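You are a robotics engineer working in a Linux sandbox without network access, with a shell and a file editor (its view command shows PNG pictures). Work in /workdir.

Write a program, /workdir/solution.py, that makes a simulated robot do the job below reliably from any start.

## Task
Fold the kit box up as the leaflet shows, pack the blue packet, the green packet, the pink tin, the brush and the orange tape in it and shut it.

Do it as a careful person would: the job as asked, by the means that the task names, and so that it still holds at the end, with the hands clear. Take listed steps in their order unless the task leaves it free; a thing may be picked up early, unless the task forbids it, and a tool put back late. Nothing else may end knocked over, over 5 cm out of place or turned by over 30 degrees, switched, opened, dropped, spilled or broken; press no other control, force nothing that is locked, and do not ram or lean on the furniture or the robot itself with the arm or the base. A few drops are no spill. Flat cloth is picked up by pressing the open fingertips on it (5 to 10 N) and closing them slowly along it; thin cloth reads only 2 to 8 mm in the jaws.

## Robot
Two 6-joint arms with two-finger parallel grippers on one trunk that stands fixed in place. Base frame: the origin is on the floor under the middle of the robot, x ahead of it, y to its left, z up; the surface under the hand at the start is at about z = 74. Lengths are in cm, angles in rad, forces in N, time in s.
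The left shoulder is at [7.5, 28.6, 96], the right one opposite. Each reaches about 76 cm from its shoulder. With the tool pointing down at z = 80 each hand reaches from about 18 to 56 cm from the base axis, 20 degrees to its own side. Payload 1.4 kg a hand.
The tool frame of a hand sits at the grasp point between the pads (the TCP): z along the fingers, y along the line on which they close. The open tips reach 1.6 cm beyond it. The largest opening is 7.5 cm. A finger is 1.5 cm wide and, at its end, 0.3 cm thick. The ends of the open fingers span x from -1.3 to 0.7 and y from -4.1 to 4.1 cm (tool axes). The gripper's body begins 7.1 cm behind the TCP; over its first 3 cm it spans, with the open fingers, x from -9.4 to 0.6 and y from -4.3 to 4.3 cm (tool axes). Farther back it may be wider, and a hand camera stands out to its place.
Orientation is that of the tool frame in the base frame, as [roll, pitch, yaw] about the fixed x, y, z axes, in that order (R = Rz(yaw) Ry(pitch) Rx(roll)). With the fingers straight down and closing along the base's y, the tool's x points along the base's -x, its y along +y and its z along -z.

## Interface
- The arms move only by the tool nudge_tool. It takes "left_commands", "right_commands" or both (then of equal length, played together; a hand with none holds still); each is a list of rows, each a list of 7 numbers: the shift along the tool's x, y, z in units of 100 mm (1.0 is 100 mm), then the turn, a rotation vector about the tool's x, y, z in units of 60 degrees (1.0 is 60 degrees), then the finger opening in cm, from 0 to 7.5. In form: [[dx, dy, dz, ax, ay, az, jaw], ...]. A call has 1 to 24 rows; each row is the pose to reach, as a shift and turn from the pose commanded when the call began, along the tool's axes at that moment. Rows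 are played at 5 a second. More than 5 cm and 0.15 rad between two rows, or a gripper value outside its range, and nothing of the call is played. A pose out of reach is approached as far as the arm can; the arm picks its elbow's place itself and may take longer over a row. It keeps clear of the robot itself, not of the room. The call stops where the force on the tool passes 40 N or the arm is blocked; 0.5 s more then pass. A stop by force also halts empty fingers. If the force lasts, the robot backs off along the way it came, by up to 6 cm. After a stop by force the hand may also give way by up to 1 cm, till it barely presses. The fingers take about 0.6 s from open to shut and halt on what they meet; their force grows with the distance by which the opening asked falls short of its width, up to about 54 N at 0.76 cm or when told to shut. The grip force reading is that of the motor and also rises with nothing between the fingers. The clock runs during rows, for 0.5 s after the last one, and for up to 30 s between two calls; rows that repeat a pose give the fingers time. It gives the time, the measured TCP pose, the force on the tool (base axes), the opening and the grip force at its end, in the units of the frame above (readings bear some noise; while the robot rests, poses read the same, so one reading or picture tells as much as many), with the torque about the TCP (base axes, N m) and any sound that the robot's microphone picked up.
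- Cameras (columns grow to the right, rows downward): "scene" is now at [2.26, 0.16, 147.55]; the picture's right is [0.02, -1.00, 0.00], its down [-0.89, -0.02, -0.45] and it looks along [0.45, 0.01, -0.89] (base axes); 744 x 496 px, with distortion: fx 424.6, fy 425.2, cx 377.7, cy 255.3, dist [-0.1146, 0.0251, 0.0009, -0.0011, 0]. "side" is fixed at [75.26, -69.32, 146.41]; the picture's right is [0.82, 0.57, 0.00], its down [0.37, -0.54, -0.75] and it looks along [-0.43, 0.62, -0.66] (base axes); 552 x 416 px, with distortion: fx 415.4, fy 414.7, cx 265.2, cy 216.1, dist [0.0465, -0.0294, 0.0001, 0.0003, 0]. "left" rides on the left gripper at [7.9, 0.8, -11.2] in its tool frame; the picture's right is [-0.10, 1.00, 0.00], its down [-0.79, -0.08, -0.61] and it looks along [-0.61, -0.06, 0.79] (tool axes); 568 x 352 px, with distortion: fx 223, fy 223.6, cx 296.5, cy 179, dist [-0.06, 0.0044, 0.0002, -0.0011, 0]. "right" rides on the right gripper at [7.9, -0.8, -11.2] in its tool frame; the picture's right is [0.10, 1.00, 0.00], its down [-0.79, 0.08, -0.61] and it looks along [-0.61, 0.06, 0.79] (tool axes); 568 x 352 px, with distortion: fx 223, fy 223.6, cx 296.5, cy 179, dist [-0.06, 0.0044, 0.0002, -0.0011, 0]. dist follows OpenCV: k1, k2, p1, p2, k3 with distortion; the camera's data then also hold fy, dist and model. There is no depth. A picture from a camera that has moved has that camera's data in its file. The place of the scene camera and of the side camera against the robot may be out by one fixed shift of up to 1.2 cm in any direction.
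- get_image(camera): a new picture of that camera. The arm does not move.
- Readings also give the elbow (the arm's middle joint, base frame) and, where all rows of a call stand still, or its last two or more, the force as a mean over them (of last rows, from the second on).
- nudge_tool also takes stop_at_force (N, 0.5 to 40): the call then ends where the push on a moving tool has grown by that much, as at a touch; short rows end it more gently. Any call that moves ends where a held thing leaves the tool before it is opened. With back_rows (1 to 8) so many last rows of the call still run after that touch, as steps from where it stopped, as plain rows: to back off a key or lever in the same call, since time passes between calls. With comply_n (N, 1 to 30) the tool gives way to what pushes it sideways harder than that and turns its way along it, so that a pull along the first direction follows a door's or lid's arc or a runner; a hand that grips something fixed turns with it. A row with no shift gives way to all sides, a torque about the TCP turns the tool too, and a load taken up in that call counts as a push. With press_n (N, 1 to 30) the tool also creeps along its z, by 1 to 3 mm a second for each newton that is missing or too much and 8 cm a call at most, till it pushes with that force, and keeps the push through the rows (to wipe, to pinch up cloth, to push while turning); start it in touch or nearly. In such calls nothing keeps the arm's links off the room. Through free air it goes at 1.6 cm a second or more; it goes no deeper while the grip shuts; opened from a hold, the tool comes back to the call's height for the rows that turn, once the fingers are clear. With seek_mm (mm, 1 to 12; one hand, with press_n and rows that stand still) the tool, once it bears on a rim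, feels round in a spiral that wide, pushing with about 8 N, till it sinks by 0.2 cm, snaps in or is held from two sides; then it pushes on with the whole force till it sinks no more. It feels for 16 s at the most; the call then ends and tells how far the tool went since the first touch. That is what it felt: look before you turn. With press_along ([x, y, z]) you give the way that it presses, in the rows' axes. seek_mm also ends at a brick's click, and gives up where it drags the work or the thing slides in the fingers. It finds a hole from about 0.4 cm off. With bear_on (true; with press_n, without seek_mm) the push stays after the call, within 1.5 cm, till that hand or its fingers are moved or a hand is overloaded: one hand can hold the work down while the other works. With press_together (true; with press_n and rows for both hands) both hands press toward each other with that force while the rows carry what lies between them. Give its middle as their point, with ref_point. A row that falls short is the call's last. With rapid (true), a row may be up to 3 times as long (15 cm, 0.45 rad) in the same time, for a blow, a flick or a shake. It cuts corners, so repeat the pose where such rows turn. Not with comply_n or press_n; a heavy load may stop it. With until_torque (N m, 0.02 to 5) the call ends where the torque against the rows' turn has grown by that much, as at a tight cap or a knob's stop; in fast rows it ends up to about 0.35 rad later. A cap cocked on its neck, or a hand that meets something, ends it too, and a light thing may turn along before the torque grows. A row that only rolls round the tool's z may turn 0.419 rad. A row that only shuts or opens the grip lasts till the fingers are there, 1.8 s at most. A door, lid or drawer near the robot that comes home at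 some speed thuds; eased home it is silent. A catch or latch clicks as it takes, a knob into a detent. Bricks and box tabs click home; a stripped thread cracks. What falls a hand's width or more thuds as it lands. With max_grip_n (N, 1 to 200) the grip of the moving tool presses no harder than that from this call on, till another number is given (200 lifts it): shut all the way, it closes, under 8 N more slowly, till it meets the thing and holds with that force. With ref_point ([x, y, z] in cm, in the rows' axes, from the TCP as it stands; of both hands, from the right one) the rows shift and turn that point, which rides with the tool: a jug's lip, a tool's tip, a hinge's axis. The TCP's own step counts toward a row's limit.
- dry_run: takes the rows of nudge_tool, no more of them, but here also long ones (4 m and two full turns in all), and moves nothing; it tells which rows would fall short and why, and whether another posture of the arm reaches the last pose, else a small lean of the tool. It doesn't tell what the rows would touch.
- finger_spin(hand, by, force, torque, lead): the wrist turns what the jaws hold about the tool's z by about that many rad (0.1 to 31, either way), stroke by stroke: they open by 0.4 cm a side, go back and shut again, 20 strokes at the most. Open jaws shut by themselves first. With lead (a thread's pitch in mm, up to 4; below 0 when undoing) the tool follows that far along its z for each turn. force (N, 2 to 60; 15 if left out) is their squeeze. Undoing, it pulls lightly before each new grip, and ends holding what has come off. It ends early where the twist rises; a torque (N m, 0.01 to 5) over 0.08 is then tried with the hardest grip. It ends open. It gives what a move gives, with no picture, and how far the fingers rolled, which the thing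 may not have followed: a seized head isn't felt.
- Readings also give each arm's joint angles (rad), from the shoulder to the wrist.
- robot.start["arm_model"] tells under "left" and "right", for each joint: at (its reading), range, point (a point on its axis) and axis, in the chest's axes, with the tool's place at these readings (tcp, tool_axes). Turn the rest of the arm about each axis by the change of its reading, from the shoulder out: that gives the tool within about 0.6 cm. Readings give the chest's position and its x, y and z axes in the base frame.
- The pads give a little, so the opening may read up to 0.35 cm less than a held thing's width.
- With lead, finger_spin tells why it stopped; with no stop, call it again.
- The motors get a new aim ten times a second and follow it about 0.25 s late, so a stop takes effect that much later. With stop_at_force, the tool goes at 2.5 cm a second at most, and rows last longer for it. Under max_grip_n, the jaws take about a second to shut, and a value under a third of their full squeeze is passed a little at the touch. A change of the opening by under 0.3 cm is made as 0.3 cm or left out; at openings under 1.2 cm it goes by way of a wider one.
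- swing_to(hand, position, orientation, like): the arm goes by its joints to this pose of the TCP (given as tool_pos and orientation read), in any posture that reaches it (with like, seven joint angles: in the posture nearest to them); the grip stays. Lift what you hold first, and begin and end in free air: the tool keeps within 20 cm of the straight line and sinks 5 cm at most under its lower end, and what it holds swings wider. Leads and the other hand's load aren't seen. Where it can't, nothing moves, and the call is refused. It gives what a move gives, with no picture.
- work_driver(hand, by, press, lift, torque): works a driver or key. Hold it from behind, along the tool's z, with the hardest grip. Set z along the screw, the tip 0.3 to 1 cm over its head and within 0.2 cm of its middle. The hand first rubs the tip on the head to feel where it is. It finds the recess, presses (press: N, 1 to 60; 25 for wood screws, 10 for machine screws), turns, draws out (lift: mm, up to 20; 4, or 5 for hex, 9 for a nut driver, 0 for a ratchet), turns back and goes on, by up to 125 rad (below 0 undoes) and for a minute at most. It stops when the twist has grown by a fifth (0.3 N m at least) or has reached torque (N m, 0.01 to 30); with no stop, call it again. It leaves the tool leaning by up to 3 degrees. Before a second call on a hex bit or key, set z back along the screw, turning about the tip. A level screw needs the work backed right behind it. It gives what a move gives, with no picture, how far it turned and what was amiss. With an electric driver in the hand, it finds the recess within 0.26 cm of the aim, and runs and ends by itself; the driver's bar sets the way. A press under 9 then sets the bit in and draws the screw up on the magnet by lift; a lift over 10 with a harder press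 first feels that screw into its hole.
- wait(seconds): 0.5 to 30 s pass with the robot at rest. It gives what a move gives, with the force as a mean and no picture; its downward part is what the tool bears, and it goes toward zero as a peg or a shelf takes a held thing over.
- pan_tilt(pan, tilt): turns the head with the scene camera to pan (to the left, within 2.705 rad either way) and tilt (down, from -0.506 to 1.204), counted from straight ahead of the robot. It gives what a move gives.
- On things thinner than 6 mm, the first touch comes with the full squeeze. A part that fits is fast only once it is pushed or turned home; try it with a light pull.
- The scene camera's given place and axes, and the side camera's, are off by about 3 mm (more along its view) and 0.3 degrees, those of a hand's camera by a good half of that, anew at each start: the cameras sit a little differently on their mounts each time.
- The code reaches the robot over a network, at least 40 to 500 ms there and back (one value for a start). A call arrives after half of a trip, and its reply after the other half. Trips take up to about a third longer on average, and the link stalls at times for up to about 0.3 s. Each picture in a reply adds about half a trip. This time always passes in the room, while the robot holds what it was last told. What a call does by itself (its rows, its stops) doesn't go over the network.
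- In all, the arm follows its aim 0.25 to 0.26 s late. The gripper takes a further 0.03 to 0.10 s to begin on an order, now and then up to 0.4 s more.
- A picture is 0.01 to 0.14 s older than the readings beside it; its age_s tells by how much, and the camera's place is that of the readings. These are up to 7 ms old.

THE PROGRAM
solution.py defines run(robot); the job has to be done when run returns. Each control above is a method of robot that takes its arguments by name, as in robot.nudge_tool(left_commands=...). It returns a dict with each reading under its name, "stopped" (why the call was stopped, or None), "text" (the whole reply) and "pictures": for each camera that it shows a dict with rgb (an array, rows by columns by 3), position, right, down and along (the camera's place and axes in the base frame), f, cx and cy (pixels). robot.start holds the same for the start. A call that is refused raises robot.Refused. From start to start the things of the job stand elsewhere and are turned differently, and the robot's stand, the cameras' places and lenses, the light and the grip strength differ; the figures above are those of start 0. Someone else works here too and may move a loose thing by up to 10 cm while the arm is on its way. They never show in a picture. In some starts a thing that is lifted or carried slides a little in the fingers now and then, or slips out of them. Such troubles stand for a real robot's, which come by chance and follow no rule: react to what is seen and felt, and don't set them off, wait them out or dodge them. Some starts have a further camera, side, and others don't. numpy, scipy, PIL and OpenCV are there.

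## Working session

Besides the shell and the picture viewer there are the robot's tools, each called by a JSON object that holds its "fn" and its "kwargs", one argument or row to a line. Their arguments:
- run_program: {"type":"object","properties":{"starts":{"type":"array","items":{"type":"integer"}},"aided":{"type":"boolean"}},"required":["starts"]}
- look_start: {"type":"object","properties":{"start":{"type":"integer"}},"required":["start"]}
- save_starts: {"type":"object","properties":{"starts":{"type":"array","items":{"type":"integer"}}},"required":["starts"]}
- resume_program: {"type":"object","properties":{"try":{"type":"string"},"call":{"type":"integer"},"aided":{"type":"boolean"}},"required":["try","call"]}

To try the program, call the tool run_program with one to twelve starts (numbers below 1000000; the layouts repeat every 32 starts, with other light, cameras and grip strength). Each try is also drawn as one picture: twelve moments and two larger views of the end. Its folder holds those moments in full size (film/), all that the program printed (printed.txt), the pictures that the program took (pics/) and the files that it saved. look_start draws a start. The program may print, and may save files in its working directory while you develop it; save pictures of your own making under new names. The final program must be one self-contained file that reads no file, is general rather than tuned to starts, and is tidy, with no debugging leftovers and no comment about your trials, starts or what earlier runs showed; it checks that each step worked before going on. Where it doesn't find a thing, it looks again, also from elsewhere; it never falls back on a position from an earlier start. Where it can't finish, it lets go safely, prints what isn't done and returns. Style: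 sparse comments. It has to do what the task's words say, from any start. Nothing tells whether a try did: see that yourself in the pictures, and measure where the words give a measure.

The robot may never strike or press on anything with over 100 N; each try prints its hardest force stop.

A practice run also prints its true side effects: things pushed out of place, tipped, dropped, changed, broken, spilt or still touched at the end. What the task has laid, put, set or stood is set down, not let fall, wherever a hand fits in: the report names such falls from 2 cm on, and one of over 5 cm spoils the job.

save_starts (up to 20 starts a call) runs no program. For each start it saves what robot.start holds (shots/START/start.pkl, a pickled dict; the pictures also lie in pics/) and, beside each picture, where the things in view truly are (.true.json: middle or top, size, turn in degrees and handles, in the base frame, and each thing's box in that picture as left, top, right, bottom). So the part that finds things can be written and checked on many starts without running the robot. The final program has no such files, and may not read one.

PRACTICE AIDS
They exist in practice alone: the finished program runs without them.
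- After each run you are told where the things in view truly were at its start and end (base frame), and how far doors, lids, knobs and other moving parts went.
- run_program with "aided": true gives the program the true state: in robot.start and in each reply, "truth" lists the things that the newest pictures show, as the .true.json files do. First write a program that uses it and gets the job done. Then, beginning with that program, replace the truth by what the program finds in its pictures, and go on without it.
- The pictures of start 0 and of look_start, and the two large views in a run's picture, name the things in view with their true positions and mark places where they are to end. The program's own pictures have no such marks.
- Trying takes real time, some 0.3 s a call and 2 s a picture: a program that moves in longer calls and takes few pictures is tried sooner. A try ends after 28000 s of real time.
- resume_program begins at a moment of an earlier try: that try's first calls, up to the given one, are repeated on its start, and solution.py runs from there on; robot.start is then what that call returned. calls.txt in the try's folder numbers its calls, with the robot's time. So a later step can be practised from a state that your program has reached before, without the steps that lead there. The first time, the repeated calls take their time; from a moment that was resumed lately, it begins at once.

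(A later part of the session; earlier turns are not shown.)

```bash
cd /workdir; cat src/g_strokes.py
```

```text
# ---------------------------------------------------------------- strokes, in the box frame

CREASE = 35.                                             # N cm that a long crease resists with
SPAN = {'side': 7., 'wing': 3.5, 'flap': 5., 'inne': 2.4}


def free_edge(box, name):
    """The middle of a panel's free edge, and the panel's slope against the table in degrees."""
    panel, (R, t) = PANELS[name], panel_frames(box.angle)[name]
    out = R @ panel.out
    return R @ (panel.crease + panel.length * panel.out) + t, wrap(np.arctan2(out[2], out @ panel.out) / DEG - 130, 360) + 130


def heading(slope):
    return along(np.cos(slope * DEG), EY) + along(np.sin(slope * DEG), EZ)


def rolled(panel, roll, rock, flip):
    """The tool with its pads along a crease: rolled about it from upright, and rocked in the pads' plane."""
    return spin(panel.axis, roll * DEG) @ spin(panel.out, rock * DEG) @ frame(-EZ, along(flip, panel.axis))


def stations(name, coarse):
    span = SPAN[name[:4]]
    return np.linspace(-span, span, 3 if coarse else 5), (1, -1), np.arange(-36, 37, 12 if coarse else 6)


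def pinch_stroke(box, name, coarse=False):
    """One fingertip presses down and slides into the crease, so the other clamps the edge and takes it up as the hand rolls."""
    panel, (edge, slope) = PANELS[name], free_edge(box, name)
    t, flip, rock, top = grid(*stations(name, coarse), [32] if coarse else (26, 32, 37, 42))
    span = (panel.length + .7 * (name == 'inner')) * np.cos(slope * DEG)
    crease = vec(*edge[:2], CARD) - span * panel.out + along(t, panel.axis)

    def at(roll, jaw, behind, press=0., moment=0., pull=0., lift=0.):
        R, press, wide = rolled(panel, roll, rock, flip), along(press + 0 * t, EZ), max(jaw, span + .3)
        corner = turned(R, along(.65 * np.clip(-8 * R[:, 2, 0], -1, 1), EX) + along(flip * (wide / 2 + .1), EY))
        return key(crease - behind * panel.out - corner + lift * EZ, R, jaw, -press - along(pull, panel.out),
                   moment * panel.axis - cross(corner, press + along(np.minimum(pull, 0), panel.out)))

    jaw, snug = min(7.5, span + (1.8 if name == 'inner' else 1.5)), span + .45
    keys = [at(-3, jaw, jaw - span - .7, lift=lift) for lift in (6, 1, 0)]
    keys += [at(-3, jaw, jaw - span - .7, 12, -1.3 * jaw), at(-3, snug, .3, 12, -1.3 * span), at(-3, snug, .3, 28, -3 * span, 3)]
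    ask, half = span - (1.3 if slope < 7 or name == 'inner' else 2.2), 7 + top / 2
    for roll, press, moment, pull in ((2, 28, 10, 4), (7, 28, 25, 3), (14, 27, 40, 0),
                                      (half, 30 - .2 * half, 40, -.18 * half), (top, 30 - .2 * top, 45, -.18 * top)):
        keys.append(at(roll, ask, .3, press, moment, pull))
    return Stroke(keys, abs(t) / 100 + abs(rock) / 25 + (42 - top) / 14, top=top)


def capture_keys(box, name, t, flip, rock, lean):
    """Waypoints that bring a raised panel between the pads; and how deep it then lies."""
    panel, (edge, slope) = PANELS[name], free_edge(box, name)
    R, tilt = rolled(panel, -lean, rock, flip), spin(panel.axis, -lean * DEG)
    corner = .65 * abs(np.sin(rock * DEG))
    low = float(edge[2] < 2.4)
    depth = np.minimum(3., (edge[2] - .9 * (1 - low) - .3 * np.sin(lean * DEG)) / np.cos(lean * DEG) - corner)
    skew_angle = np.clip(90 - lean - slope, -20, 65)
    jaw = np.minimum(7.5, (depth + corner) * np.tan(abs(skew_angle) * DEG) + 2.4)
    outer = edge + along(t, panel.axis) - along(depth, tilt @ EZ)

    def at(opening, gap, back=0., up=0., down=0.):
        return key(outer + gap * panel.out - along(opening / 2, tilt @ panel.out) + along(back, tilt @ EZ) + up * EZ, R, opening, -down * EZ)

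    keys = [at(jaw, 1.1, depth + 2.5), at(jaw, 1.1, .8 * low, .7 * low), at(jaw, 1.1, down=3 * low)]
    return keys + [at(jaw, -.2, up=.35 * low), at(jaw - 1.8, -.2, up=.15 * low)], depth, skew_angle


def capture_cost(depth, skew_angle, rock):
    return np.exp((skew_angle - 46) / 6) + np.exp((1.1 - depth) * 2.5) + abs(rock) / 60


def roll_stroke(box, name, coarse=False):
    """Take a panel by its faces and roll it far over, so that it springs back to about upright."""
    panel, slope = PANELS[name], free_edge(box, name)[1]
    leans = np.minimum(coarse[:1] if coarse else (0, 8, 16, 24, 32, 40), max(0., 88 - slope))
    t, flip, rock, lean, top = grid(*stations(name, coarse), leans, (28,) if name == 'flap' else coarse[1:] if coarse else (30, 40, 48, 55, 61))
    keys, depth, skew_angle = capture_keys(box, name, t, flip, rock, lean)

    def at(roll, lift, load=1., jaw=0., back=0.):
        out = spin(panel.axis, roll * DEG) @ EZ
        offset = along(panel.length - depth + back, out) + lift * EZ
        force = -3 * load * EZ
        return key(panel.crease + along(t, panel.axis) + offset, rolled(panel, roll, rock, flip), jaw, force,
                   load * CREASE * panel.axis - cross(offset, force))

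    keys += [at(-lean, .6, .8), at(top / 3 - lean / 2, .6), at(top * .7, .4), at(top, 0), at(top / 2, .2, .5),
             at(0 * top, .2, 0), at(0 * top, .2, 0, 3.), at(0 * top, 0, 0, 3., depth + 1.5)]
    risk = capture_cost(depth, skew_angle, rock)
    return Stroke(keys, risk + (top.max() - top) / 4, risk=risk, top=top + 90)


def flatten_stroke(box, name, coarse=False, deep=1.15, lead=0.):
    """The back of the shut fingers bears on an upright panel's edge and lays it flat onto its parent."""
    panel, start = PANELS[name], box.angle[name]
    t, flip, rock = grid(*stations(name, coarse))

    def at(angle, down, inward, gap=0., lift=0.):
        Q = rotv(panel.axis * angle * DEG)
        if angle < 110:
            tip = Q @ (panel.length * panel.out - CARD / 2 * EZ) + (.3 + deep / 3) * panel.out - deep * EZ
        else:
            tip = Q @ ((panel.length - deep) * panel.out - CARD / 2 * EZ) + .3 * panel.out
        tip = panel.crease + tip + along(t, panel.axis) + along(lift + .5 * abs(np.sin(rock * DEG)), EZ) + gap * panel.out
        return key(tip, rolled(panel, 0, rock, flip), 0., -down * EZ - inward * panel.out)

    most = min(25., (86 if 'side' in name else 46) / (panel.length - deep))
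    keys = [at(start, 0, 0, 1, 5), at(start, 0, 0, 1), at(start, 0, 0), at(95, .3, 1.2), at(115, 1.2, 2.5, -lead / 2), at(135, 3.5, 3.5, -lead),
            at(145, .28 * most, 4, -lead), at(153, .65 * most, 4, -lead), at(162, most, 3, -lead / 2), at(175, most, 2), at(150, 5, 1.5),
            at(115, 1, 1), at(88, 0, 0), at(88, 0, 0, .5, 5)]
    return Stroke(keys[::2] if coarse else keys, cost=abs(t) / 100 + abs(rock) / 30)


def folding_strokes(box, name):
    """Coarse versions of what it takes to stand a panel up."""
    def at(angle):
        later = Box(box.pose)
        later.angle = {**box.angle, name: max(angle, box.angle[name])}
        return later
    first = [pinch_stroke(box, name, True), roll_stroke(at(24), name, (20, 30))] if box.angle[name] < 45 else []
    return first + [roll_stroke(at(50), name, (16, 36))]


def ear_stroke(box, name, coarse=False):
    """Take an ear of an upright side from above and turn it in."""
    panel, start = PANELS[name], box.angle[name]
    outward = np.sign(panel.crease[0]) * EX
    ends = [162 if start > -10 else 100] if coarse else (65, 100, 130, 150, 162, 170)
    reach, flip, rock, end = grid((3.9, 4.5), (1, -1), (-14, -7, 0, 7, 14), ends)

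    def at(angle, side=88., jaw=0., lift=0.):
        R, t = panel_frames({**box.angle, panel.parent: side})[panel.parent]
        Q = R @ spin(panel.axis, (angle + 0 * reach) * DEG)
        tip = R @ panel.crease + t + turned(Q, along(reach, panel.out)) + (lift + .5) * EZ
        return key(tip, Q @ spin(EZ, rock * DEG) @ frame(-outward, along(flip, panel.out)), jaw)

    side = (box.angle[panel.parent] + 88) / 2
    keys = [at(start, side, 4., 5.), at(start, side, 4.)] + [at(start + (end - start) * k / 4) for k in range(5)]
    rest = np.maximum(sprung(end), start)
    keys += [at((end + rest) / 2), at(rest, 94), at(rest, 92, 2.5), at(rest, 92, 2.5, 5.)]
    # With its sloping edge toward the crease, the finger comes up against the side early.
    top = end - (flip > 0) * (end > 140) * (3 + 12 * (4.5 - reach) + np.maximum(30 * keys[2][1][:, 2, 0], 0))
    stroke = Stroke(keys, abs(rock) / 30 + (170 - top) / 8 + 4.5 - reach + 30 * (sprung(top) < start + 1), panel.out[1], top=top)
    return stroke.only(top > top.max() - 4) if coarse else stroke


def hold_stroke(box, press, near):
    """Press the shut fingers on a panel that lies flat."""
    frames = panel_frames(box.angle)
    spots = [(u, v, CARD) for name, vs in (('front', [-12]), ('base', [-5, 0, 3, 5.5]), ('back', [11.7]), ('lid', [17, 22]))
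             for v in vs for u in (-5, 0, 5) if frames[name][0][2, 2] > .995]
    spots, R = np.array(spots), leanings(30, 15, 12)
    i, j = (a.astype(int) for a in grid(range(len(spots)), range(len(R))))
    tip, R = spots[i], R[j]
    keys = [key(tip + 7 * EZ, R), key(tip + EZ, R), key(tip, R, 0, -press * EZ)]
    return Stroke(keys, cost=norm(tip - near) / 10 + 4 * (1 + R[:, 2, 2]) + (abs(tip[:, 1]) > 9) * press / 8)


def wall_point(front, slope, reach):
    """A point on the inner wall's outer face, given the front wall's and the inner wall's slopes."""
    hinge = PANELS['front'].crease + 5.05 * heading(180 - front) + .7 * heading(180 - (front + slope) / 2)
    return hinge + reach * heading(180 - slope) - CARD / 2 * heading(90 - slope)


def raise_stroke(box, coarse=False):
    """Roll the inner wall up, pushing it toward the box so that its own crease bends; then stand the front wall up by it."""
    panel, lying = PANELS['front'], box.angle['front']
    leans = np.minimum((38,) if coarse else (30, 38, 45), 95 - free_edge(box, 'inner')[1])
    t, flip, rock, lean = grid(*stations('inner', coarse), leans)
    keys, depth, skew_angle = capture_keys(box, 'inner', t, flip, rock, lean)

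    def at(front, slope, force=0 * EZ, moment=0., jaw=0., reach=5.62 - depth):
        offset = along(reach, heading(180 - slope))
        tip = panel.crease + 5.05 * heading(180 - front) + offset + along(t, panel.axis)
        return key(tip, rolled(panel, slope - 90 + 0 * t, rock, flip), jaw, force, moment * CREASE * panel.axis - cross(offset, force))

    push = vec(0, 8.5, -2.5)
    keys += [at(lying, 90 - lean), at(0, 90 - lean, push, .5)] + [at(0, slope, push, .8) for slope in (90 - lean / 2, 90, 107, 124)]
    keys += [at(30, 124, EY, .8), at(62, 126, 3.5 * EY, .4), at(92, 134, vec(0, 7, -2))]
    keys += [at(55, 105), at(55, 105, jaw=3.), at(55, 105, jaw=3., reach=7.5)]
    risk = capture_cost(depth, skew_angle, rock)
    return Stroke(keys, risk, -1, risk=risk)


def tuck_stroke(box):
    """One fingertip tips the inner wall over the ears, the other stands the front wall up; only then the first rolls it down, and both squeeze."""
    panel = PANELS['inner']
    flip, rock = grid((1, -1), (0, 7, 14))
    aside, rock = along(3 * flip, panel.axis), -rock * flip

    bent = min(105., box.angle['top'] + box.angle['inner'])

    def at(front, slope, lean, slack, inward=0., down=0., gap=0., lift=0.):
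        tip, closing, force = wall_point(front, slope, 4.1 if bent < 80 or slope > 220 else 3.1), heading(lean), vec(0, inward, -down)
        jaw = min(7.5, (tip[1] + 9.3 + 3.7 * np.cos(front * DEG)) / closing[1] + slack)
        middle = tip - gap * heading(90 - slope) - (jaw / 2 + .15 * (slope < 205)) * closing + lift * EZ
        return key(middle + aside, rolled(panel, -lean, rock, flip), jaw, force, cross(tip - middle, force))

    if bent < 80:
        rows = [(45, 99, 45, 9), (56, 120, 45, 9, 1), (64, 138, 45, 2.4, 1.5), (70, 148, 46, .2, 2, .5), (80, 153, 45, 0, 3.5, .5),
                (89, 157, 39, 0, 5, .5), (89, 180, 30, .3, 2, 5)]
    else:
        rows = [(48, 48 + bent, 47, 2.5), (52, 52 + bent, 47, 1), (60, 60 + bent, 46, .2, 1), (70, 70 + bent, 43, 0, 2, .5),
                (80, 80 + bent, 38, 0, 3.5, 1), (89, 89 + bent, 32, 0, 5, 2), (89, 200, 27, .3, 3.5, 7)]
    rows += [(89, 212, 22, 1.3, 0, 11), (89, 235, 14, 1, 0, 10), (90, 252, 5, .2, 1, 4)]
    keys = [at(*rows[0], gap=gap, lift=lift) for gap, lift in ((2.5, 5), (2.5 * (rows[0][1] < 120), 0))] + [at(*row) for row in rows]
    foot, upright, heeled = vec(0, -8.8, 1.4) + aside, rolled(panel, 0 * flip, rock, flip), rolled(panel, 0 * flip, -22 * flip, flip)
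    keys += [key(foot, upright), key(foot + .3 * EZ, heeled), key(foot + 7 * EZ, upright, 2.7)]
    return Stroke(keys, abs(rock) / 20, -1)


def home_stroke():
    """The shut fingertips, their edge across the front wall's top, push its tabs fully home."""
    t, flip, turn, lean, rock = grid((-4, 0, 4), (1, -1), (-35, 0, 35), np.arange(-24, 25, 8), (-6, 0, 6))
    R = spin(EY, lean * DEG) @ spin(EX, rock * DEG) @ spin(EZ, turn * DEG) @ frame(-EZ, along(flip, EY))
    tip = vec(0, -8.6, 5.3) + along(t, EX)
    keys = [key(tip + 5 * EZ, R), key(tip + EZ, R), key(tip, R, 0, -3 * EZ), key(tip, R, 0, -26 * EZ), key(tip, R), key(tip + 5 * EZ, R)]
    return Stroke(keys, abs(t) / 8 + abs(turn) / 50 + abs(lean) / 20 + abs(rock) / 6, -1)


def handle_keys(box, name):
    """Alternatives for taking an upright wall from above."""
    panel = PANELS[name]
    t, flip, rock = grid(np.linspace(-5, 5, 3), (1, -1), np.arange(-30, 31, 15))
    slope = 90. if name == 'front' else (box.angle[name] + 88) / 2
    out = spin(panel.axis, slope * DEG) @ panel.out
    return panel.crease + along(t, panel.axis) + 2.8 * out - (name == 'front') * .35 * panel.out, rolled(panel, slope - 90, rock, flip), rock


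def lid_point(back, slope, reach, inward=0., across=0.):
    """A point so far along the lid from its hinge and so far from its middle plane."""
    return (PANELS['back'].crease + 5.05 * heading(back) + along(reach, heading(slope)) + along(inward, heading(slope + 90))
            + along(across, EX))


def lid_end(box):
    return lid_point(box.angle['back'], box.angle['back'] + box.angle['lid'], 17.35)


def scoop(lean, turn=0.):
    """The tool leans back from the lid, with the fingers' straight edge toward it."""
    return spin(EX, -lean * DEG) @ spin(EZ, turn * DEG) @ frame(-EZ, -EY)


def lift_stroke(box):
    """Take a wing lightly, so that it can turn between the pads, and lift the lid with it."""
    side, reach, first, last, top = grid((1, -1), (7.5, 9.5), (-15, 0), (0, 10, 20, 30), (66, 76, 86))
    back, slope = box.angle['back'], box.angle['back'] + box.angle['lid']
    tilt = side * (np.where(side > 0, box.angle['wing+'], box.angle['wing-']) - 90)

    def at(share, load=0., jaw=0., away=0.):
        angle = slope + (top - slope) * share
        R = spin(EX, (first + (last - first) * share) * DEG) @ frame(-EZ, EY)
        tip = lid_point(back + .9 * (angle - slope), angle, reach, 2.2, 9.7 * side - 2.2 * np.sin(tilt * DEG))
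        return key(tip - away * R[:, :, 2], R, jaw, load * (lid_point(0, angle, .8, 1) - lid_point(0, angle, 0)))

    keys = [at(0, 0, 4., 5), at(0, 0, 4.), at(0)] + [at(k, 2 + 1.5 * k) for k in (.2, .4, .6, .8, 1)]
    keys += [at(.7, 1), at(.4), at(.4, 0, 3.), at(.4, 0, 3., 6)]
    return Stroke(keys, (86 - top) / 8 + np.exp((top - last - 62) / 4) + abs(first) / 30, 1, top=top)


def push_stroke(box):
    """The shut fingers reach under the lid's end and push it over, till it is two thirds shut."""
    t, first_lean, last_turn, last_lean = grid((-5, 0, 5), (25, 32, 40), (-80, -55, -30, 0, 30, 55, 80), (15, 25, 35))
    first = vec(box.angle['back'], box.angle['lid'])
    upright = vec(118, 0) + max(29, first[1]) * vec(-1, 1)
    depth = np.clip((lid_end(box)[2] - 1.8) / np.cos(first_lean * DEG), 1.5, 3.5)

    def at(back, lid, push=0., down=0., gap=0., lift=0.):
        slope = back + lid
        share = np.clip((slope - 45) / 100, 0, 1)
        lean = first_lean + (last_lean - first_lean) * share
        deep = depth + (5.5 - depth) * min(1., 1.5 * share) + max(0., slope - 118) / 10
        R = scoop(lean, last_turn * share)
        under = lid_point(back, slope, 17.35, -.15, t) + along(deep, R[:, :, 2])
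        corner = np.where((slope < 90 - lean)[:, None], under, lid_point(back, slope, 17.35 - deep, -.15, t))
        tip = corner - along(.65 * np.clip(4 * R[:, :, 0] @ heading(slope + 90), -1, 1), R[:, :, 0])
        inward = -heading(slope) * np.clip((115 - slope) / 30, 0, 3) * (push > 0)
        return key(tip + gap * EY + lift * EZ, R, 0., push * heading(slope + 90) + inward - down * EZ)

    keys = [at(*first, gap=5, lift=6), at(*first, gap=5), at(*first, .1)]
    keys += [at(*(first + (upright - first) * k), 1.5 + k) for k in (.2, .4, .6, .8, 1)] + [at(*upright, 2.4)]
    keys += [at(89, 46, 2.5, .5), at(89, 58, 2.5, 1), at(89, 58, gap=5, lift=4)]
    return Stroke(keys, abs(t) / 20 + abs(last_turn) / 120 + (40 - first_lean) / 15 + (35 - last_lean) / 60, 1)


def shove_stroke(box):
    """A lid that was down before stays half folded. It is stroked over from its hinge on, or its wings would jam on the ears."""
    t, turn, lean = grid((-5, 0, 5), (-80, -55, -30, 0, 30, 55, 80), (20, 28, 36))
    R, first, middle, last = scoop(lean, turn), vec(box.angle['back'], box.angle['lid'], 3), vec(81, 62, 4), vec(85, 67, 9)

    def at(back, lid, reach, push=0., gap=0., lift=0.):
        inward = heading(back + lid + 90)
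        tip = lid_point(back, back + lid, reach, -.15, t) - along(.65 * np.clip(4 * R[:, :, 0] @ inward, -1, 1), R[:, :, 0])
        return key(tip + gap * EY + lift * EZ, R, 0., push * (inward + .7 * heading(back + lid)))

    keys = [at(*first, gap=6, lift=8), at(*first, gap=3), at(*first), at(*(first + middle) / 2, 2.), at(*middle, 3.5)]
    return Stroke(keys + [at(*last, 2.5), at(*last, gap=4, lift=5)], abs(t) / 10 + abs(turn) / 120, 1)


def clasp_stroke():
    """In step with the push: hold the front wall, then lean out of the flap's way, still backing the wall, and leave."""
    t, flip, rock = grid((-5, 0, 5), (1, -1), np.arange(-20, 21, 10))
    R = rolled(PANELS['front'], 0 * t, rock, flip)
    tip = vec(0, -8.8, 2.8) + along(t, EX)
    keys = [key(tip + 6 * EZ, R, 3.), key(tip, R, 3.), key(tip, R)] + [key(tip, R, 0, -12 * EZ, -50 * EX)] * 5
    lean = spin(EX, 30 * DEG)
    tip, R = vec(0, -9.1, 3.3) + along(t, EX) + 1.05 * lean @ EY, lean @ R
    keys += [key(tip, R, 2.1)] * 2 + [key(tip + 4 * lean @ EZ - EY, R, 2.1), key(tip + 5 * EZ - 7 * EY, R, 2.1)]
    return Stroke(keys, abs(t) / 15 + abs(rock) / 20, -1)


def cap_stroke(start, flap):
    """The open fingers straddle the lid's end: one bends the flap in behind the front wall, the other presses the lid home."""
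    t, flip, rock, jaw = grid((-5, 0, 5), (1, -1), np.arange(-24, 25, 8), (4.4, 5.))
    rest, reach, taken = min(flap, 90.), 3.15, max(64., start + 2)

    def astride(touch, end, lean, force, lift):
        middle = touch + along(end * jaw / 2, heading(lean)) + along(.65 * abs(np.sin(rock * DEG)) + lift, EZ)
        return key(middle + along(t, EX), rolled(PANELS['front'], -lean, rock, flip), jaw, force, cross(touch - middle, force))

    def bending(lid, flap, down=2., lift=0.):
        slope, normal = 88 + lid, heading(178 + lid + flap)
        lean = np.arcsin(reach * np.sin(flap * DEG) / jaw) / DEG + slope - 180
        touch = lid_point(88, slope, 17.35) + reach * heading(slope + flap) - CARD / 2 * normal
        return astride(touch, 1, lean, (flap - rest) * .45 / reach * normal - down * EZ, lift)

    def pressing(lid, lean, down, lift=0.):
        return astride(lid_point(88, 88 + lid, 14, -CARD / 2), -1, lean + 0 * t, -down * EZ, lift)

    keys = [bending(start, rest, 0, 5), bending(start, rest, 0, 2), bending(taken, rest)]
    keys += [bending(taken + (70 - taken) * k, rest + (108 - rest) * k, 1.) for k in (1 / 3, 2 / 3, 1)] + [bending(76, 106), bending(81, 101)]
    keys += [pressing(86, 12, 6), pressing(92, -5, 16), pressing(92, -5, 0), pressing(92, -5, 0, 7)]
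    return Stroke(keys, abs(t) / 15 + abs(rock) / 20, -1)


def prop_stroke(end=1, leans=(12, 19)):
    """The shut fingers stand on the table against the back wall (1) or the front wall (-1)."""
    t, flip, rock, lean = grid((-4, 0, 4), (1, -1), np.arange(-24, 25, 8), leans)
    R, out = rolled(PANELS['front'], end * lean, rock, flip), end * EY
    tip = along(t, EX) + 9.7 * out + along(.65 * abs(np.sin(rock * DEG)), EZ)
    keys = [key(tip + 4 * out + 9 * EZ, R), key(tip + 2.5 * out + EZ, R), key(tip + .7 * EZ, R), key(tip, R, 0, -18 * EZ)]
    return Stroke(keys + [key(tip, R), key(tip + (4 - end) * out + 8 * EZ, R)], abs(t) / 15 + abs(rock) / 20, end)


def stop_stroke():
    """A prop in front of the box, leaning out of the flap's way."""
    return prop_stroke(-1, (27, 34))
```

```bash
cd /workdir; cat src/f_eyes.py; cat src/i_pack.py
```

```text
# ---------------------------------------------------------------- watching the box

MOUNT = np.r_[[.13] * 3, [.17 * DEG] * 3]
UNKNOWN = np.r_[[DEG] * 6, [.6] * 3, [.3 * DEG] * 3, [2 * DEG] * 6, MOUNT, [2 * DEG] * 6, MOUNT]
UNSTEADY = np.r_[vec(.1, .1, .1, .3, .3, .3) * DEG, MOUNT / 6]
GROUPS = [['side+'], ['side-'], ['front', 'top', 'inner'], ['back', 'lid'], ['wing+'], ['wing-'], ['flap']] + [[n] for n in NAMES if 'ear' in n]
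FIXED, WIDE = .1, 35.                                    # degrees of doubt about a crease that cannot move, or after a mishap


def limits(name):
    return -50 if 'ear' in name else -10 if name in ('back', 'lid') else -2, 94 if name == 'back' else 114


class Eyes(Rig):
    """Keeps the box's pose and angles, and the errors of the cameras and joints, fitted to the pictures."""

    def __init__(self, robot):
        super().__init__(robot)
        self.tally = {camera: np.zeros((160, 160)) for camera in CAMERAS}
        self.error, self.spread = np.zeros(36), np.diag(UNKNOWN ** 2)
        self.doubt, self.unsure, self.pressed = dict.fromkeys(PANELS, FIXED), set(), set()
        self.views, self.share, self.rivals = [], 0., []

    def view(self, camera, reply=None):
        reply = reply or self.robot.get_image(camera=camera)
        picture, self.clicked = reply['pictures'][camera], self.clicked or 'click' in reply.get('text', '')
        return View(camera, picture, self.arms, self.tally[camera], self.error.reshape(3, 12)[CAMERAS.index(camera)])

    def expect(self, name, angle, doubt=15.):
        self.box.angle[name], self.doubt[name] = angle, doubt
        self.unsure.discard(name)

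    def probes(self, view):
        """Points that should look like card (1) or not (-1), on the panels whose angles are sure."""
        sure = ~KIN[[self.doubt[name] > (3 if name in ('back', 'lid') else 8) for name in NAMES]].any(0)
        outline = Outline(view, self.box.pose, self.box.angles(), np.flatnonzero(sure[OWNER])[::2])
        point, normal, free = outline.point[0], outline.normal[0], outline.free[0]
        points = [point[~free][::2]] + [point[free] + k * normal[free] for k in (-.3, -1.2, .3, 1.2)]
        return np.vstack(points), np.repeat((.6, 1, 1, -1, -1), [len(p) for p in points])

    def locate(self, views, shift):
        """Search for the box's pose within about so many cm; gives how well the best one fits."""
        probes = [(view, self.box.local(points), signs) for view in views for points, signs in [self.probes(view)]]
        spread, old = shift * vec(1, 1, .04), self.box.pose

        def score(poses):
            return sum(view.likeness(placed(points, poses), 0) @ signs for view, points, signs in probes) - dot(*[(poses - old) / spread] * 2)

        crowd = old + spread * self.random.normal(size=(int(150 * shift), 3))
        self.box.pose, best = search(score, np.vstack([old, crowd]), spread * .8 / shift ** .5, self.random)
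        return best

    def align(self, view):
        """A first guess of the errors of a hand that is not calibrated yet."""
        (points, signs), own = self.probes(view), np.repeat(CAMERAS, 12) == view.camera
        root = np.linalg.cholesky(self.spread[own][:, own])

        def score(draws):
            twist = draws @ (view.twists @ root).T
            return view.likeness((points - view.C - twist[:, None, :3]) @ rotv(twist[:, 3:]) + view.C, 0) @ signs - dot(draws, draws) / 2

        return own * np.tile(root @ search(score, self.random.normal(size=(600, 12)), .5, self.random, 8)[0], 3)

    def scan(self, views, group, expected):
        """Try other angles for a group of creases; gives how far that changed them."""
        index, doubt = [NAMES.index(name) for name in group], np.array([self.doubt[name] for name in group])
        old, chosen = self.box.angles(), np.flatnonzero(KIN[index[0]][OWNER])[::2]
        low, high = np.array([limits(name) for name in group]).T

        def score(values):
            angles = np.repeat(old, len(values), 0)
            angles[:, index] = values
            far = dot(*[(values - expected[index]) / np.maximum(doubt, 4)] * 2)
            return (sum(Outline(view, self.box.pose, angles, chosen).support(2 if view.arm else 1) for view in views)
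                    - 4 * np.log(1 + far / 2) - 99 * ((values < low) | (values > high)).any(1))

        if len(group) == 1:
            crowd, rounds = np.arange(low[0], high[0], 3.)[:, None], 1
        else:
            draws = self.random.normal(size=(300 if doubt.max() > 5 else 60, len(group)))
            draws[::2] *= 2.5
            crowd, rounds = np.clip(expected[index] + np.clip(doubt, 3, 20) * draws, low, high), 3
            if doubt.min() >= WIDE:
                crowd = np.vstack([crowd, self.random.uniform(low, high, (900, len(group)))])
        best = search(score, np.vstack([old[0, index], crowd]), 3., self.random, rounds)[0]
        self.box.angle.update(zip(group, best))
        return abs(best - old[0, index]).max()

    def refine(self, views, angles, guess):
        """Fit everything to the edges; also gives the share of the box's contour that is seen where it should be."""
        n, noise = len(NAMES), np.zeros(12 * len(views))
        x, mean = np.r_[self.box.pose, guess, self.box.angles()[0], noise], np.r_[self.box.pose, self.error, angles, noise]
        doubt = np.maximum(list(self.doubt.values()), np.minimum(abs(self.box.angles()[0] - angles), 10))
        known = np.diag(np.r_[.7, .7, .03, UNKNOWN, doubt, np.tile(UNSTEADY, len(views))] ** -2.)
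        known[3:39, 3:39] = np.linalg.inv(self.spread)
        for reach in (5, 4, 3, 2):
            angles, rows = x[None, 39:39 + n], []
            R, t = (a[0] for a in stacked_frames(x[:3], angles))
            axes, creases = turned(R, [p.axis for p in PANELS.values()]), turned(R, [p.crease for p in PANELS.values()]) + t
            for k, view in enumerate(views):
                lasting, passing = 3 + 12 * CAMERAS.index(view.camera) + np.arange(12), 39 + n + 12 * k + np.arange(12)
                view.place(x[lasting] + x[passing])
                outline = Outline(view, x[:3], angles)
                (offset, clarity), point, normal = outline.offsets(reach + 2 * bool(view.arm)), outline.point[0], outline.normal[0]
                J, contour = np.zeros((len(point), len(x))), outline.free[0] & ~HINGED
                J[:, :3] = np.c_[normal[:, :2], cross(point - vec(*x[:2], 0), normal)[:, 2]]
                J[:, lasting] = J[:, passing] = -np.c_[normal, cross(point - view.C, normal)] @ view.twists
                J[:, 40:39 + n] = (dot(cross(axes, point[:, None] - creases), normal[:, None]) * KIN.T[OWNER])[:, 1:] * DEG
                sigma = np.hypot(outline.scale[0], np.where(contour, .06, .13))
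                rows.append((J / sigma[:, None], offset / sigma, clarity, contour))
            J, offset, clarity, contour = (np.concatenate(a) for a in zip(*rows))
            step = np.zeros(len(x))
            for width in np.maximum(reach / vec(1.5, 2.5, 3.5), 1.2):
                weight = .4 * np.clip(clarity, 0, 1.5) * (clarity > .15) / (1 + ((offset - J @ step) / width) ** 2) ** 2
                total = known + J.T @ (J * weight[:, None])
                step = np.linalg.solve(total, J.T @ (weight * offset) - known @ (x - mean))
            x = x + step
        seen = contour & (abs(clarity) > .3)
        return x, np.linalg.inv(total), ((clarity > .3) & (abs(offset - J @ step) < 2))[seen].sum() / (seen.sum() + 5)

    def fit(self, views, shift, learn=False):
        """Update the box, and if wanted the errors, from pictures; gives whether they agree with the result."""
        pose, angles, guess = self.box.pose, self.box.angles()[0], self.error
        self.locate(views[:1] if learn else views, shift)
        for view in views[1:] if learn else ():
            guess = guess + self.align(view)
        free = [name for name in NAMES if self.doubt[name] > FIXED]
        for again in range(3):
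            groups = [[name for name in group if name in free] for group in GROUPS]
            change = max([self.scan(views, group, angles) for group in groups if group], default=0)
            if again and change < 7:
                break
            x, spread, self.share = self.refine(views, angles, guess)
            self.box.pose = x[:3]
            self.box.angle.update({name: x[39 + NAMES.index(name)] for name in free})
        if self.share < .6:
            self.box.pose, self.box.angle = pose, dict(zip(NAMES, angles))
            return False
        for name in free:
            i = 39 + NAMES.index(name)
            self.box.angle[name], self.doubt[name] = np.clip(x[i], *limits(name)), spread[i, i] ** .5 + FIXED
        if learn:
            self.error, self.spread = x[3:39], spread[3:39, 3:39]
            for arm, error in zip(self.arms.values(), self.error.reshape(3, 12)[1:, :6]):
                arm.way, arm.offset = arm.way + error - arm.offset, error
        return True

    def reconsider(self, rival):
        """Fit again from quite other angles, and keep that if it agrees better with the pictures."""
        old = self.box.pose, dict(self.box.angle), dict(self.doubt), self.share
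        self.box.angle.update(rival)
        self.doubt.update(dict.fromkeys(rival, 3.))
        self.locate(self.views, 6)
        self.doubt.update(dict.fromkeys(rival, 10.))
        if not self.fit(self.views, 1.5) or self.share < old[3] + .05:
            self.box.pose, self.box.angle, self.doubt, self.share = old

    def glance(self, hand=None, shift=1.5, learn=False):
        """Look with the head and a hand; gives whether the box was made out."""
        self.doubt = {name: WIDE if name in self.unsure else np.hypot(doubt, 1.5 * (doubt > FIXED)) for name, doubt in self.doubt.items()}
        self.views = [self.view(camera) for camera in ('scene', hand) if camera]
        if not self.fit(self.views, shift, learn):
            self.fit(self.views, 7, learn)
        for rival in self.rivals:
            if self.share < .85:
                self.reconsider(rival)
        if self.share >= .6:
            self.room.items.update(self.room.spot(self.views[0], self.box, self.random))
        return self.share >= .6

    def look(self, hand=None, shift=1.5):
        if not self.glance(hand, shift):
            raise Trouble('the box is not seen where it should be')

    def viewpoint(self, arm, target, tilt=.3, roll=0.):
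        """Take a hand to about the target, its camera looking outward from there."""
        shoulder = vec(6, 30 * arm.side, target[2])
        out, (back, up, share) = unit(target - shoulder), grid((0, 3, 6, 10, 15), (0, 3, 7), (1, .5))
        R = rotv(cross(out, EZ) * tilt) @ spin(EZ, roll * share * arm.side) @ frame(-EZ, -out)
        stroke = Stroke([key(target - along(back, out) + along(up, EZ), R, 3.)], (back + up) / 4 - share)
        self.begin(self.choose(stroke, self.obstacles(), hands=[arm.name]))

    def stand_back(self):
        for arm in sorted(self.arms.values(), key=lambda arm: -arm.planned()[0][2]):
            self.park(arm)

    def review(self):
        """Look from wherever it takes to make out the box again."""
        self.stand_back()
        if self.glance(shift=6):
            return
        self.doubt = {name: WIDE if doubt > FIXED else doubt for name, doubt in self.doubt.items()}
        for arm in self.arms.values():
            self.viewpoint(arm, vec(self.box.pose[0] - 6, self.box.pose[1] + 10 * arm.side, TABLE + 18))
            if self.glance(arm.name, 4):
                return

    def find_blank(self):
        self.room.survey(self.view('scene', self.robot.start), self.random)
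        self.stand_back()
        for pan, tilt in ((0, 1.07), (0, .9), (.3, 1.07), (-.3, 1.07)):
            self.robot.pan_tilt(pan=pan, tilt=tilt)
            view, guesses = self.view('scene'), []
            for x, y, yaw in zip(*grid([43], (-12, 12), (0, np.pi))):
                self.box = Box((x, y, yaw))
                guesses.append((self.locate([view], 9), tuple(self.box.pose)))
            self.box = Box(max(guesses)[1])
            if self.room.survey(view, self.random) and self.glance(learn=True):
                return
        raise Trouble('the blank and the leaflet are not found')

    def calibrate(self):
        """Both hands look at the flat blank from several sides, which shows the errors of their joints."""
        for arm in self.arms.values():
            good = 0
            for x, y, z, tilt, roll in ((-4, 16, 16, .2, 0), (-6, 13, 12, .3, 1.1), (6, 14, 14, .6, -.9), (-8, 18, 10, 0, -.5),
                                        (-10, -3, 12, .3, .6), (-2, 3, 11, .5, -.4), (-8, 8, 18, .1, .3), (0, 10, 15, .3, -.2)):
                if good < 6:
                    try:
                        self.viewpoint(arm, self.box.world(8 * EY) + vec(x, y * arm.side, z), tilt, roll)
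                        good += self.glance(arm.name, learn=True)
                    except self.troubles:
                        self.withdraw(arm)
            if good < 3:
                raise Trouble(f'the {arm.name} camera does not make out the blank')

# ---------------------------------------------------------------- packing

SLOTS = {'blue packet': (-5, 3.9), 'green packet': (5.25, 3.9), 'pink tin': (3.6, -3.1), 'brush': (.25, 3.9), 'orange tape': (-3.8, -3.4)}


def across(name, yaw, rock, roll):
    """Tool orientations that close across an item, and the fingertips' offsets from the middle of its foot."""
    turn, rock, roll = grid(np.arange(0, 360, 15 if ITEMS[name][0] == ITEMS[name][1] else 180), rock, roll)
    R = spin(EZ, yaw + turn * DEG) @ spin(EY, rock * DEG) @ spin(EX, roll * DEG) @ frame(-EZ, EX)
    low = .3 + .65 * abs(R[:, 2, 0]) + ITEMS[name][1] / 2 * abs(R[:, 2, 1])
    return R, along(low, EZ) + .6 * R[:, :, 2] * vec(1, 1, 0), rock, roll


def pick_stroke(name, room, rock):
    """At the table's edge the fingers close along it, so that neither can push the item over."""
    pose = room.items[name]
    R, offset, rock, roll = across(name, pose[2], [rock], (-10, 0, 10))
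    brink = np.clip(room.near + 3 - pose[0], 0, 1)
    tip, jaw = vec(pose[0] - .4 * brink, pose[1], TABLE) + offset, min(7.5, ITEMS[name][1] + 2.6)
    above = tip + along(8.5 - offset[:, 2], EZ) - 3 * R[:, :, 2] * vec(1, 1, 0)
    keys = [key(above, R, jaw), key(tip + 2.5 * EZ, R, jaw), key(tip + along(1.3 * abs(R[:, 2, 1]), EZ), R, jaw), key(tip, R, ITEMS[name][1])]
    return Stroke(keys + [key(above, R, ITEMS[name][1])], abs(roll) / 6 + abs(rock - 8) / 25 + 80 * brink * abs(R[:, 0, 1]))


def place_stroke(name, held, hand=0):
    R, offset, rock = across(name, np.pi / 2, held + vec(-10, 0, 10), [0])[:3]
    tip, jaw = vec(*SLOTS[name], CARD) + offset, ITEMS[name][1] + .9
    above = tip + along(8.5 - offset[:, 2], EZ)
    keys = [key(above, R, jaw), key(tip + 2.5 * EZ, R, jaw), key(tip, R, jaw, -1.5 * EZ), key(above, R, jaw)]
    return Stroke(keys, abs(rock - held) / 8, hand)


def drag_stroke(name, pose, ends, cost):
    """The shut fingers reach behind an item, or else press on it, and draw it along."""
    tools, start = leanings(60, 12, 8), vec(*pose[:2], TABLE)
    i, j, behind = (a.astype(int) for a in grid(range(len(tools)), range(len(ends)), (0, 1)))
    R, pull, rim = tools[i], unit(ends[j] - start), placed(girth(name), pose) - start
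    rear = norm(rim)[(pull @ unit(rim).T).argmin(1)] + 1.3 + .5 * np.clip(-dot(R[:, :, 2], pull), 0, 1)
    offset = along(1.8 - 1.4 * behind, EZ) + along(.65 * np.clip(8 * R[:, 2, 0], -1, 1), R[:, :, 0]) - along(rear * behind, pull)
    start, end, press = start + offset, ends[j] + offset, along(1.5 * behind - 4.5, EZ)
    keys = [key(start + 7 * EZ - 4 * R[:, :, 2] * vec(1, 1, 0), R), key(start + 2.2 * EZ, R), key(start, R, 0, press),
            key(end, R, 0, along(2 - behind, pull) + press), key(end - .7 * pull, R), key(end - pull + 7 * EZ, R)]
    return Stroke(keys, cost[j] + 2 * (1 + R[:, 2, 2]) + 5 * (1 - behind))


class Packer(Folder):
    """Puts the items into the open box."""

    def footprint(self, name):
        return self.box.local(self.room.top(name, self.room.items[name]))

    def slot(self, name):
        return vec(*self.box.world(vec(*SLOTS[name], 0))[:2], self.box.pose[2] + np.pi / 2)

    def packed(self, name):
        """Whether an item lies in the box, clear of the flap. One that fell in is set down anew, if that can be done."""
        if name not in self.contents() or name not in self.room.stowed and len(self.failures) < 3:
            return False
        u, v = self.footprint(name).T[:2]
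        return abs(u).max() < 8.9 and -6.9 < v.min() and v.max() < 8.7

    def spot_with_hand(self, names):
        self.room.items.update({name: pose for name, pose in self.room.spot(self.views[1], self.box, self.random).items() if name in names})

    def seek(self, name):
        """Look for an item with the head, and then with the hands."""
        self.room.items.pop(name, None)
        self.review()
        over_box = [self.box.pose[:2] + (-6, aside) for aside in (-8, 8)] * (name in self.room.handled)
        for x, y in over_box + list(zip(*grid((36, 52), (38, -38, 10, -10)))):
            if name in self.room.items:
                return
            arm = self.arms['left' if y > self.box.pose[1] else 'right']
            self.viewpoint(arm, vec(x, y, TABLE + 20))
            self.glance(arm.name, 3)
            self.spot_with_hand(set(ITEMS) - set(self.room.items))
        if name in self.room.stowed:
            self.room.items.setdefault(name, self.slot(name))
        if name not in self.room.items:
            raise Trouble(f'the {name} is not found')

    def sight(self, plan, name):
        """Go above an item and look at it from there; gives how far it is from where it was."""
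        self.begin(plan)
        crowded, was = name in self.contents(), self.room.items.pop(name)
        self.glance(plan.hand)
        self.spot_with_hand([name])
        if name not in self.room.items and (crowded or len(self.failures) < 2):
            raise Trouble(f'the {name} is not under the hand')
        pose = self.room.items.setdefault(name, was)
        pose[2] = was[2] + wrap(pose[2] - was[2], np.pi) * (ITEMS[name][0] > ITEMS[name][1])
        ray = unit((pose - self.views[1].C) * vec(1, 1, 0))
        if norm(pose - was) < 3.5:
            pose -= (pose - was) @ ray / 2 * ray              # along its ray the hand's camera is no surer than the head's
        return norm((pose - was) * vec(1, 1, 6))

    def drag(self, name):
        """Draw an item to where it is easy to take, or to its place if it lies in the box."""
        start = vec(*self.room.items[name][:2], TABLE)
        if name in self.contents():
            ends, cost = self.box.world(vec(*SLOTS[name], 0))[None], np.zeros(1)
        else:
            way, far = grid(np.arange(16) * np.pi / 8, (5, 9, 14, 19))
            ends = start + along(far * np.cos(way), EX) + along(far * np.sin(way), EY)
            things = np.vstack([self.box.world(self.box.rims()), self.room.loose([name])])[:, :2]
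            gaps = norm(np.linspace(start, ends, 5)[1:, :, None, :2] - things).min(-1) - ITEMS[name][0] / 2
            reach = np.hypot(ends[:, 0] - 6, abs(ends[:, 1]) - 30)
            cost = (np.exp(1 - gaps / 1.5).clip(0, 9).sum(0) + np.exp((reach - 48) / 7) + np.exp((28 - reach) / 3) + far / 20
                    + 99 * (self.room.rim_gap(ends) < 6))
            ends, cost = ends[np.argsort(cost)[:5]], np.sort(cost)[:5]
        plan = self.choose(drag_stroke(name, self.room.items[name], ends, cost), self.obstacles([name]))
        if plan.margin < -.6:
            raise Trouble(f'the {name} is out of reach')
        if self.sight(plan, name) < 3:
            shift = vec(*self.room.items[name][:2], TABLE) - start
            keys = [key(tip + shift, *rest) for tip, *rest in plan.keys]
            self.move(plan.arm, keys[:3], step=1., hold=3)
            self.move(plan.arm, keys[3:], step=1.)
            self.seek(name)
            if norm(self.room.items[name][:2] - start[:2]) < 2:
                self.failures.append(plan)
        self.log('drag', plan, name, start[:2], plan.keys[3][0][:2], self.room.items[name], plan.keys[0][1][2])

    def topple(self, arm, tip, R, height):
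        """Lay over an item that has come to stand on its edge."""
        jaw, top = arm.width + 1.2, vec(*tip[:2], TABLE + .7 * height)
        aside = top + np.copysign(3.5, R[0, 1]) * R[:, 1]
        self.grip(arm, jaw)
        self.move(arm, [key(top, R, jaw), key(aside, R, jaw), key(aside + 5 * EZ, R, jaw)], step=1.)

    def carry(self, name, pick, rock):
        arm, width = pick.arm, ITEMS[name][1]
        keys = pick_stroke(name, self.room, rock).keys(pick.index)
        self.move(arm, keys[:2] + [key(*keys[2][:3], -min(len(self.failures), 3) * EZ)], step=1.5)
        held = self.grip(arm, 0, 18, hold=5)
        del self.room.items[name]
        if abs(held - width) > .9:
            if 1 < held < 2.6:
                self.topple(arm, *keys[3][:2], width)
            raise Trouble(f'missed the {name}')
        self.room.stowed.pop(name, None)
        self.move(arm, [key(*k[:2]) for k in keys[3:]], step=1.5)
        place = self.plan(place_stroke(name, rock), others=self.arms[OTHER[arm.name]].balls(), hands=[arm.name])
        self.park(self.arms[OTHER[arm.name]], place.balls())
        self.travel(arm, key(*place.keys[0][:2]), 4., .1)
        self.glance(arm.name)
        keys = self.again(place, place_stroke(name, rock))
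        self.move(arm, [key(*k[:2], 0, k[3]) for k in keys[:3]], step=1.2)
        self.log('carry', pick, name, rock, place.margin, held, arm.width, self.box.local(arm.pose()[0]))
        if abs(arm.width - width) > .9:
            raise Trouble(f'lost the {name}')
        self.grip(arm, keys[3][2], hold=4)
        self.room.stowed[name] = vec(*SLOTS[name], 0)
        self.move(arm, keys[3:], step=1.5)
        self.room.items[name] = self.slot(name)
        self.look(arm.name)
        self.spot_with_hand([name])

    def pack(self, name):
        def step():
            if name not in self.room.items:
                self.seek(name)
            if self.packed(name):
                return
            options = []
            for hand, rock in [(hand, rock) for hand in HANDS for rock in (-12, 0, 12, 24, 34)]:
                pick = self.choose(pick_stroke(name, self.room, rock), self.obstacles([name]), hands=[hand])
                stretched = posture(pick.arm.side, *pick.keys[3][:2])[1] < 3.3 - len(self.failures) % 4
                if pick.margin > -.2 and not stretched:
                    place = self.choose(place_stroke(name, rock).moved(*placement(self.box.pose)), self.obstacles([name]), hands=[hand])
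                    options.append((pick.score + min(place.score, 30 - place.margin), place.margin, pick, rock))
            if not options:
                return self.drag(name)
            margin, pick, rock = min(options, key=lambda option: option[0])[1:]
            if margin < -.3:
                pose = self.box.pose
                self.suit(place_stroke(name, rock, pick.arm.side * np.sign(np.cos(pose[2]))))
                if self.box.pose is not pose:
                    return
            if self.sight(pick, name) < 2:
                try:
                    self.carry(name, pick, rock)
                finally:
                    self.room.handled[name] = pick.arm.pose()[0]
            self.log('packed', None, name, self.box.local(self.room.items[name] * vec(1, 1, 0))[:2])
        self.persist('packing the ' + name, lambda: self.packed(name), step, 8)

    def pack_all(self):
        for name in list(ITEMS) * 3:
            self.attempt('packing', lambda: self.pack(name))
        missing = set(ITEMS) - set(self.contents()) - (set(self.room.stowed) - set(self.room.items))
        if missing:
            raise Trouble('not in the box: the ' + ', the '.join(sorted(missing)))
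```

```bash
cd /workdir; ls runs/146_start189/pics | grep png | sort -n | tail -62 | tr '\n' ' '; cat > /tmp/mp2.py <<'E'
import sys,glob,cv2,numpy as np,json
run,out=sys.argv[1:3]; ims=[]
for a in sys.argv[3:]:
    f=glob.glob(f'/workdir/runs/{run}/pics/{a}_*.png')[0]
    im=cv2.imread(f)
    if 'scene' in f: im=im[120:330,260:575]
    im=cv2.resize(im,(600,400),interpolation=cv2.INTER_CUBIC); im=np.clip(255*(im/255.)**.6,0,255).astype(np.uint8)
    cv2.putText(im,f.split('/')[-1],(5,15),0,.5,(0,0,255),1); ims.append(im)
while len(ims)%3: ims.append(ims[0]*0)
cv2.imwrite(f'/workdir/v/{out}.png',np.vstack([np.hstack(ims[i:i+3]) for i in range(0,len(ims),3)]))
E
cat runs/146_start189/pics/995_scene.json | head -c 600; sed -n 995,1080p runs/146_start189/calls.txt | cut -c1-150
```

```text
988_left.png 994_scene.png 995_scene.png 997_scene.png 998_right.png 1000_scene.png 1001_right.png 1008_scene.png 1009_right.png 1011_scene.png 1012_right.png 1017_scene.png 1018_left.png 1023_scene.png 1024_left.png 1027_scene.png 1028_left.png 1036_scene.png 1037_right.png 1046_scene.png 1048_scene.png 1049_right.png 1058_scene.png 1059_right.png 1066_scene.png 1067_right.png 1069_scene.png 1070_right.png 1075_scene.png 1076_left.png 1084_scene.png 1085_right.png 1094_scene.png 1097_scene.png 1098_right.png 1109_scene.png 1110_right.png 1116_scene.png 1117_right.png 1119_scene.png 1120_right.png 1125_scene.png 1126_left.png 1134_scene.png 1135_right.png 1144_scene.png 1147_scene.png 1148_right.png 1155_scene.png 1156_right.png 1163_scene.png 1164_right.png 1166_scene.png 1167_right.png 1172_scene.png 1173_left.png 1181_scene.png 1182_right.png 1192_scene.png 1194_scene.png 1195_right.png 1203_scene.png {"position": [2.48, 0.01, 147.74], "right": [0.0013, -1.0, 0.0], "down": [-0.8776,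 -0.0011, -0.4794], "along": [0.4794, 0.0006, -0.8776], "f": 353.9, "cx": 377.7, "cy": 255.3, "fy": 354.4, "dist": [-0.1146, 0.0251, 0.0009, -0.0011, 0], "model": "radial", "age_s": 0.037}995 2029.8 s nudge_tool
996 2031.7 s nudge_tool
997 2036.7 s nudge_tool
998 2036.8 s get_image
999 2037.3 s get_image
1000 2039.4 s nudge_tool
1001 2043.5 s nudge_tool
1002 2046.5 s nudge_tool
1003 2049.8 s nudge_tool
1004 2050.0 s get_image
1005 2050.3 s get_image
1006 2057.1 s nudge_tool
1007 2061.2 s nudge_tool
1008 2061.4 s get_image
1009 2061.7 s get_image
1010 2065.1 s nudge_tool
1011 2070.4 s nudge_tool
1012 2072.1 s nudge_tool
1013 2074.9 s nudge_tool
1014 2076.2 s nudge_tool
1015 2078.3 s nudge_tool
1016 2079.5 s nudge_tool
1017 2079.7 s get_image
1018 2080.0 s get_image
1019 2087.1 s nudge_tool
1020 2088.7 s nudge_tool
1021 2091.0 s nudge_tool
1022 2092.3 s nudge_tool
1023 2093.7 s nudge_tool
1024 2096.0 s nudge_tool
1025 2100.4 s nudge_tool
1026 2102.7 s nudge_tool
1027 2102.9 s get_image
1028 2107.9 s nudge_tool
1029 2108.1 s get_image
1030 2108.3 s get_image
1031 2111.1 s nudge_tool
1032 2112.2 s nudge_tool
1033 2115.2 s nudge_tool
1034 2119.1 s nudge_tool
1035 2122.9 s nudge_tool
1036 2125.8 s nudge_tool
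1037 2135.7 s nudge_tool
1038 2140.6 s nudge_tool
1039 2140.7 s get_image
1040 2141.0 s get_image
1041 2143.8 s nudge_tool
1042 2147.7 s nudge_tool
1043 2148.8 s nudge_tool
1044 2151.4 s nudge_tool
1045 2152.5 s nudge_tool
1046 2154.8 s nudge_tool
1047 2154.9 s get_image
1048 2155.2 s get_image
1049 2161.2 s nudge_tool
1050 2161.4 s get_image
1051 2161.7 s get_image
1052 2164.5 s nudge_tool
1053 2167.7 s nudge_tool
1054 2169.6 s nudge_tool
1055 2173.0 s nudge_tool
1056 2173.1 s get_image
1057 2173.5 s get_image
1058 2176.9 s nudge_tool
1059 2180.9 s nudge_tool
1060 2182.6 s nudge_tool
1061 2185.5 s nudge_tool
1062 2186.9 s nudge_tool
1063 2189.0 s nudge_tool
1064 2190.2 s nudge_tool
1065 2190.4 s get_image
1066 2190.7 s get_image
1067 2197.2 s nudge_tool
1068 2198.8 s nudge_tool
1069 2201.1 s nudge_tool
1070 2202.2 s nudge_tool
1071 2203.6 s nudge_tool
1072 2205.9 s nudge_tool
1073 2210.6 s nudge_tool
1074 2213.0 s nudge_tool
1075 2213.2 s get_image
1076 2220.3 s nudge_tool
1077 2221.1 s nudge_tool
1078 2221.3 s get_image
1079 2221.6 s get_image
1080 2224.3 s nudge_tool
```

```bash
cd /workdir; python3 /tmp/mp2.py 146_start189 a 1000 1011 1012 1017 1023 1024 1027 1036 1037 1046 1058 1059; python3 /tmp/mp2.py 146_start189 b 1066 1069 1075 1084 1094 1109 1116 1125 1134 1155 1181 1203
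```

```text
(no output)
```

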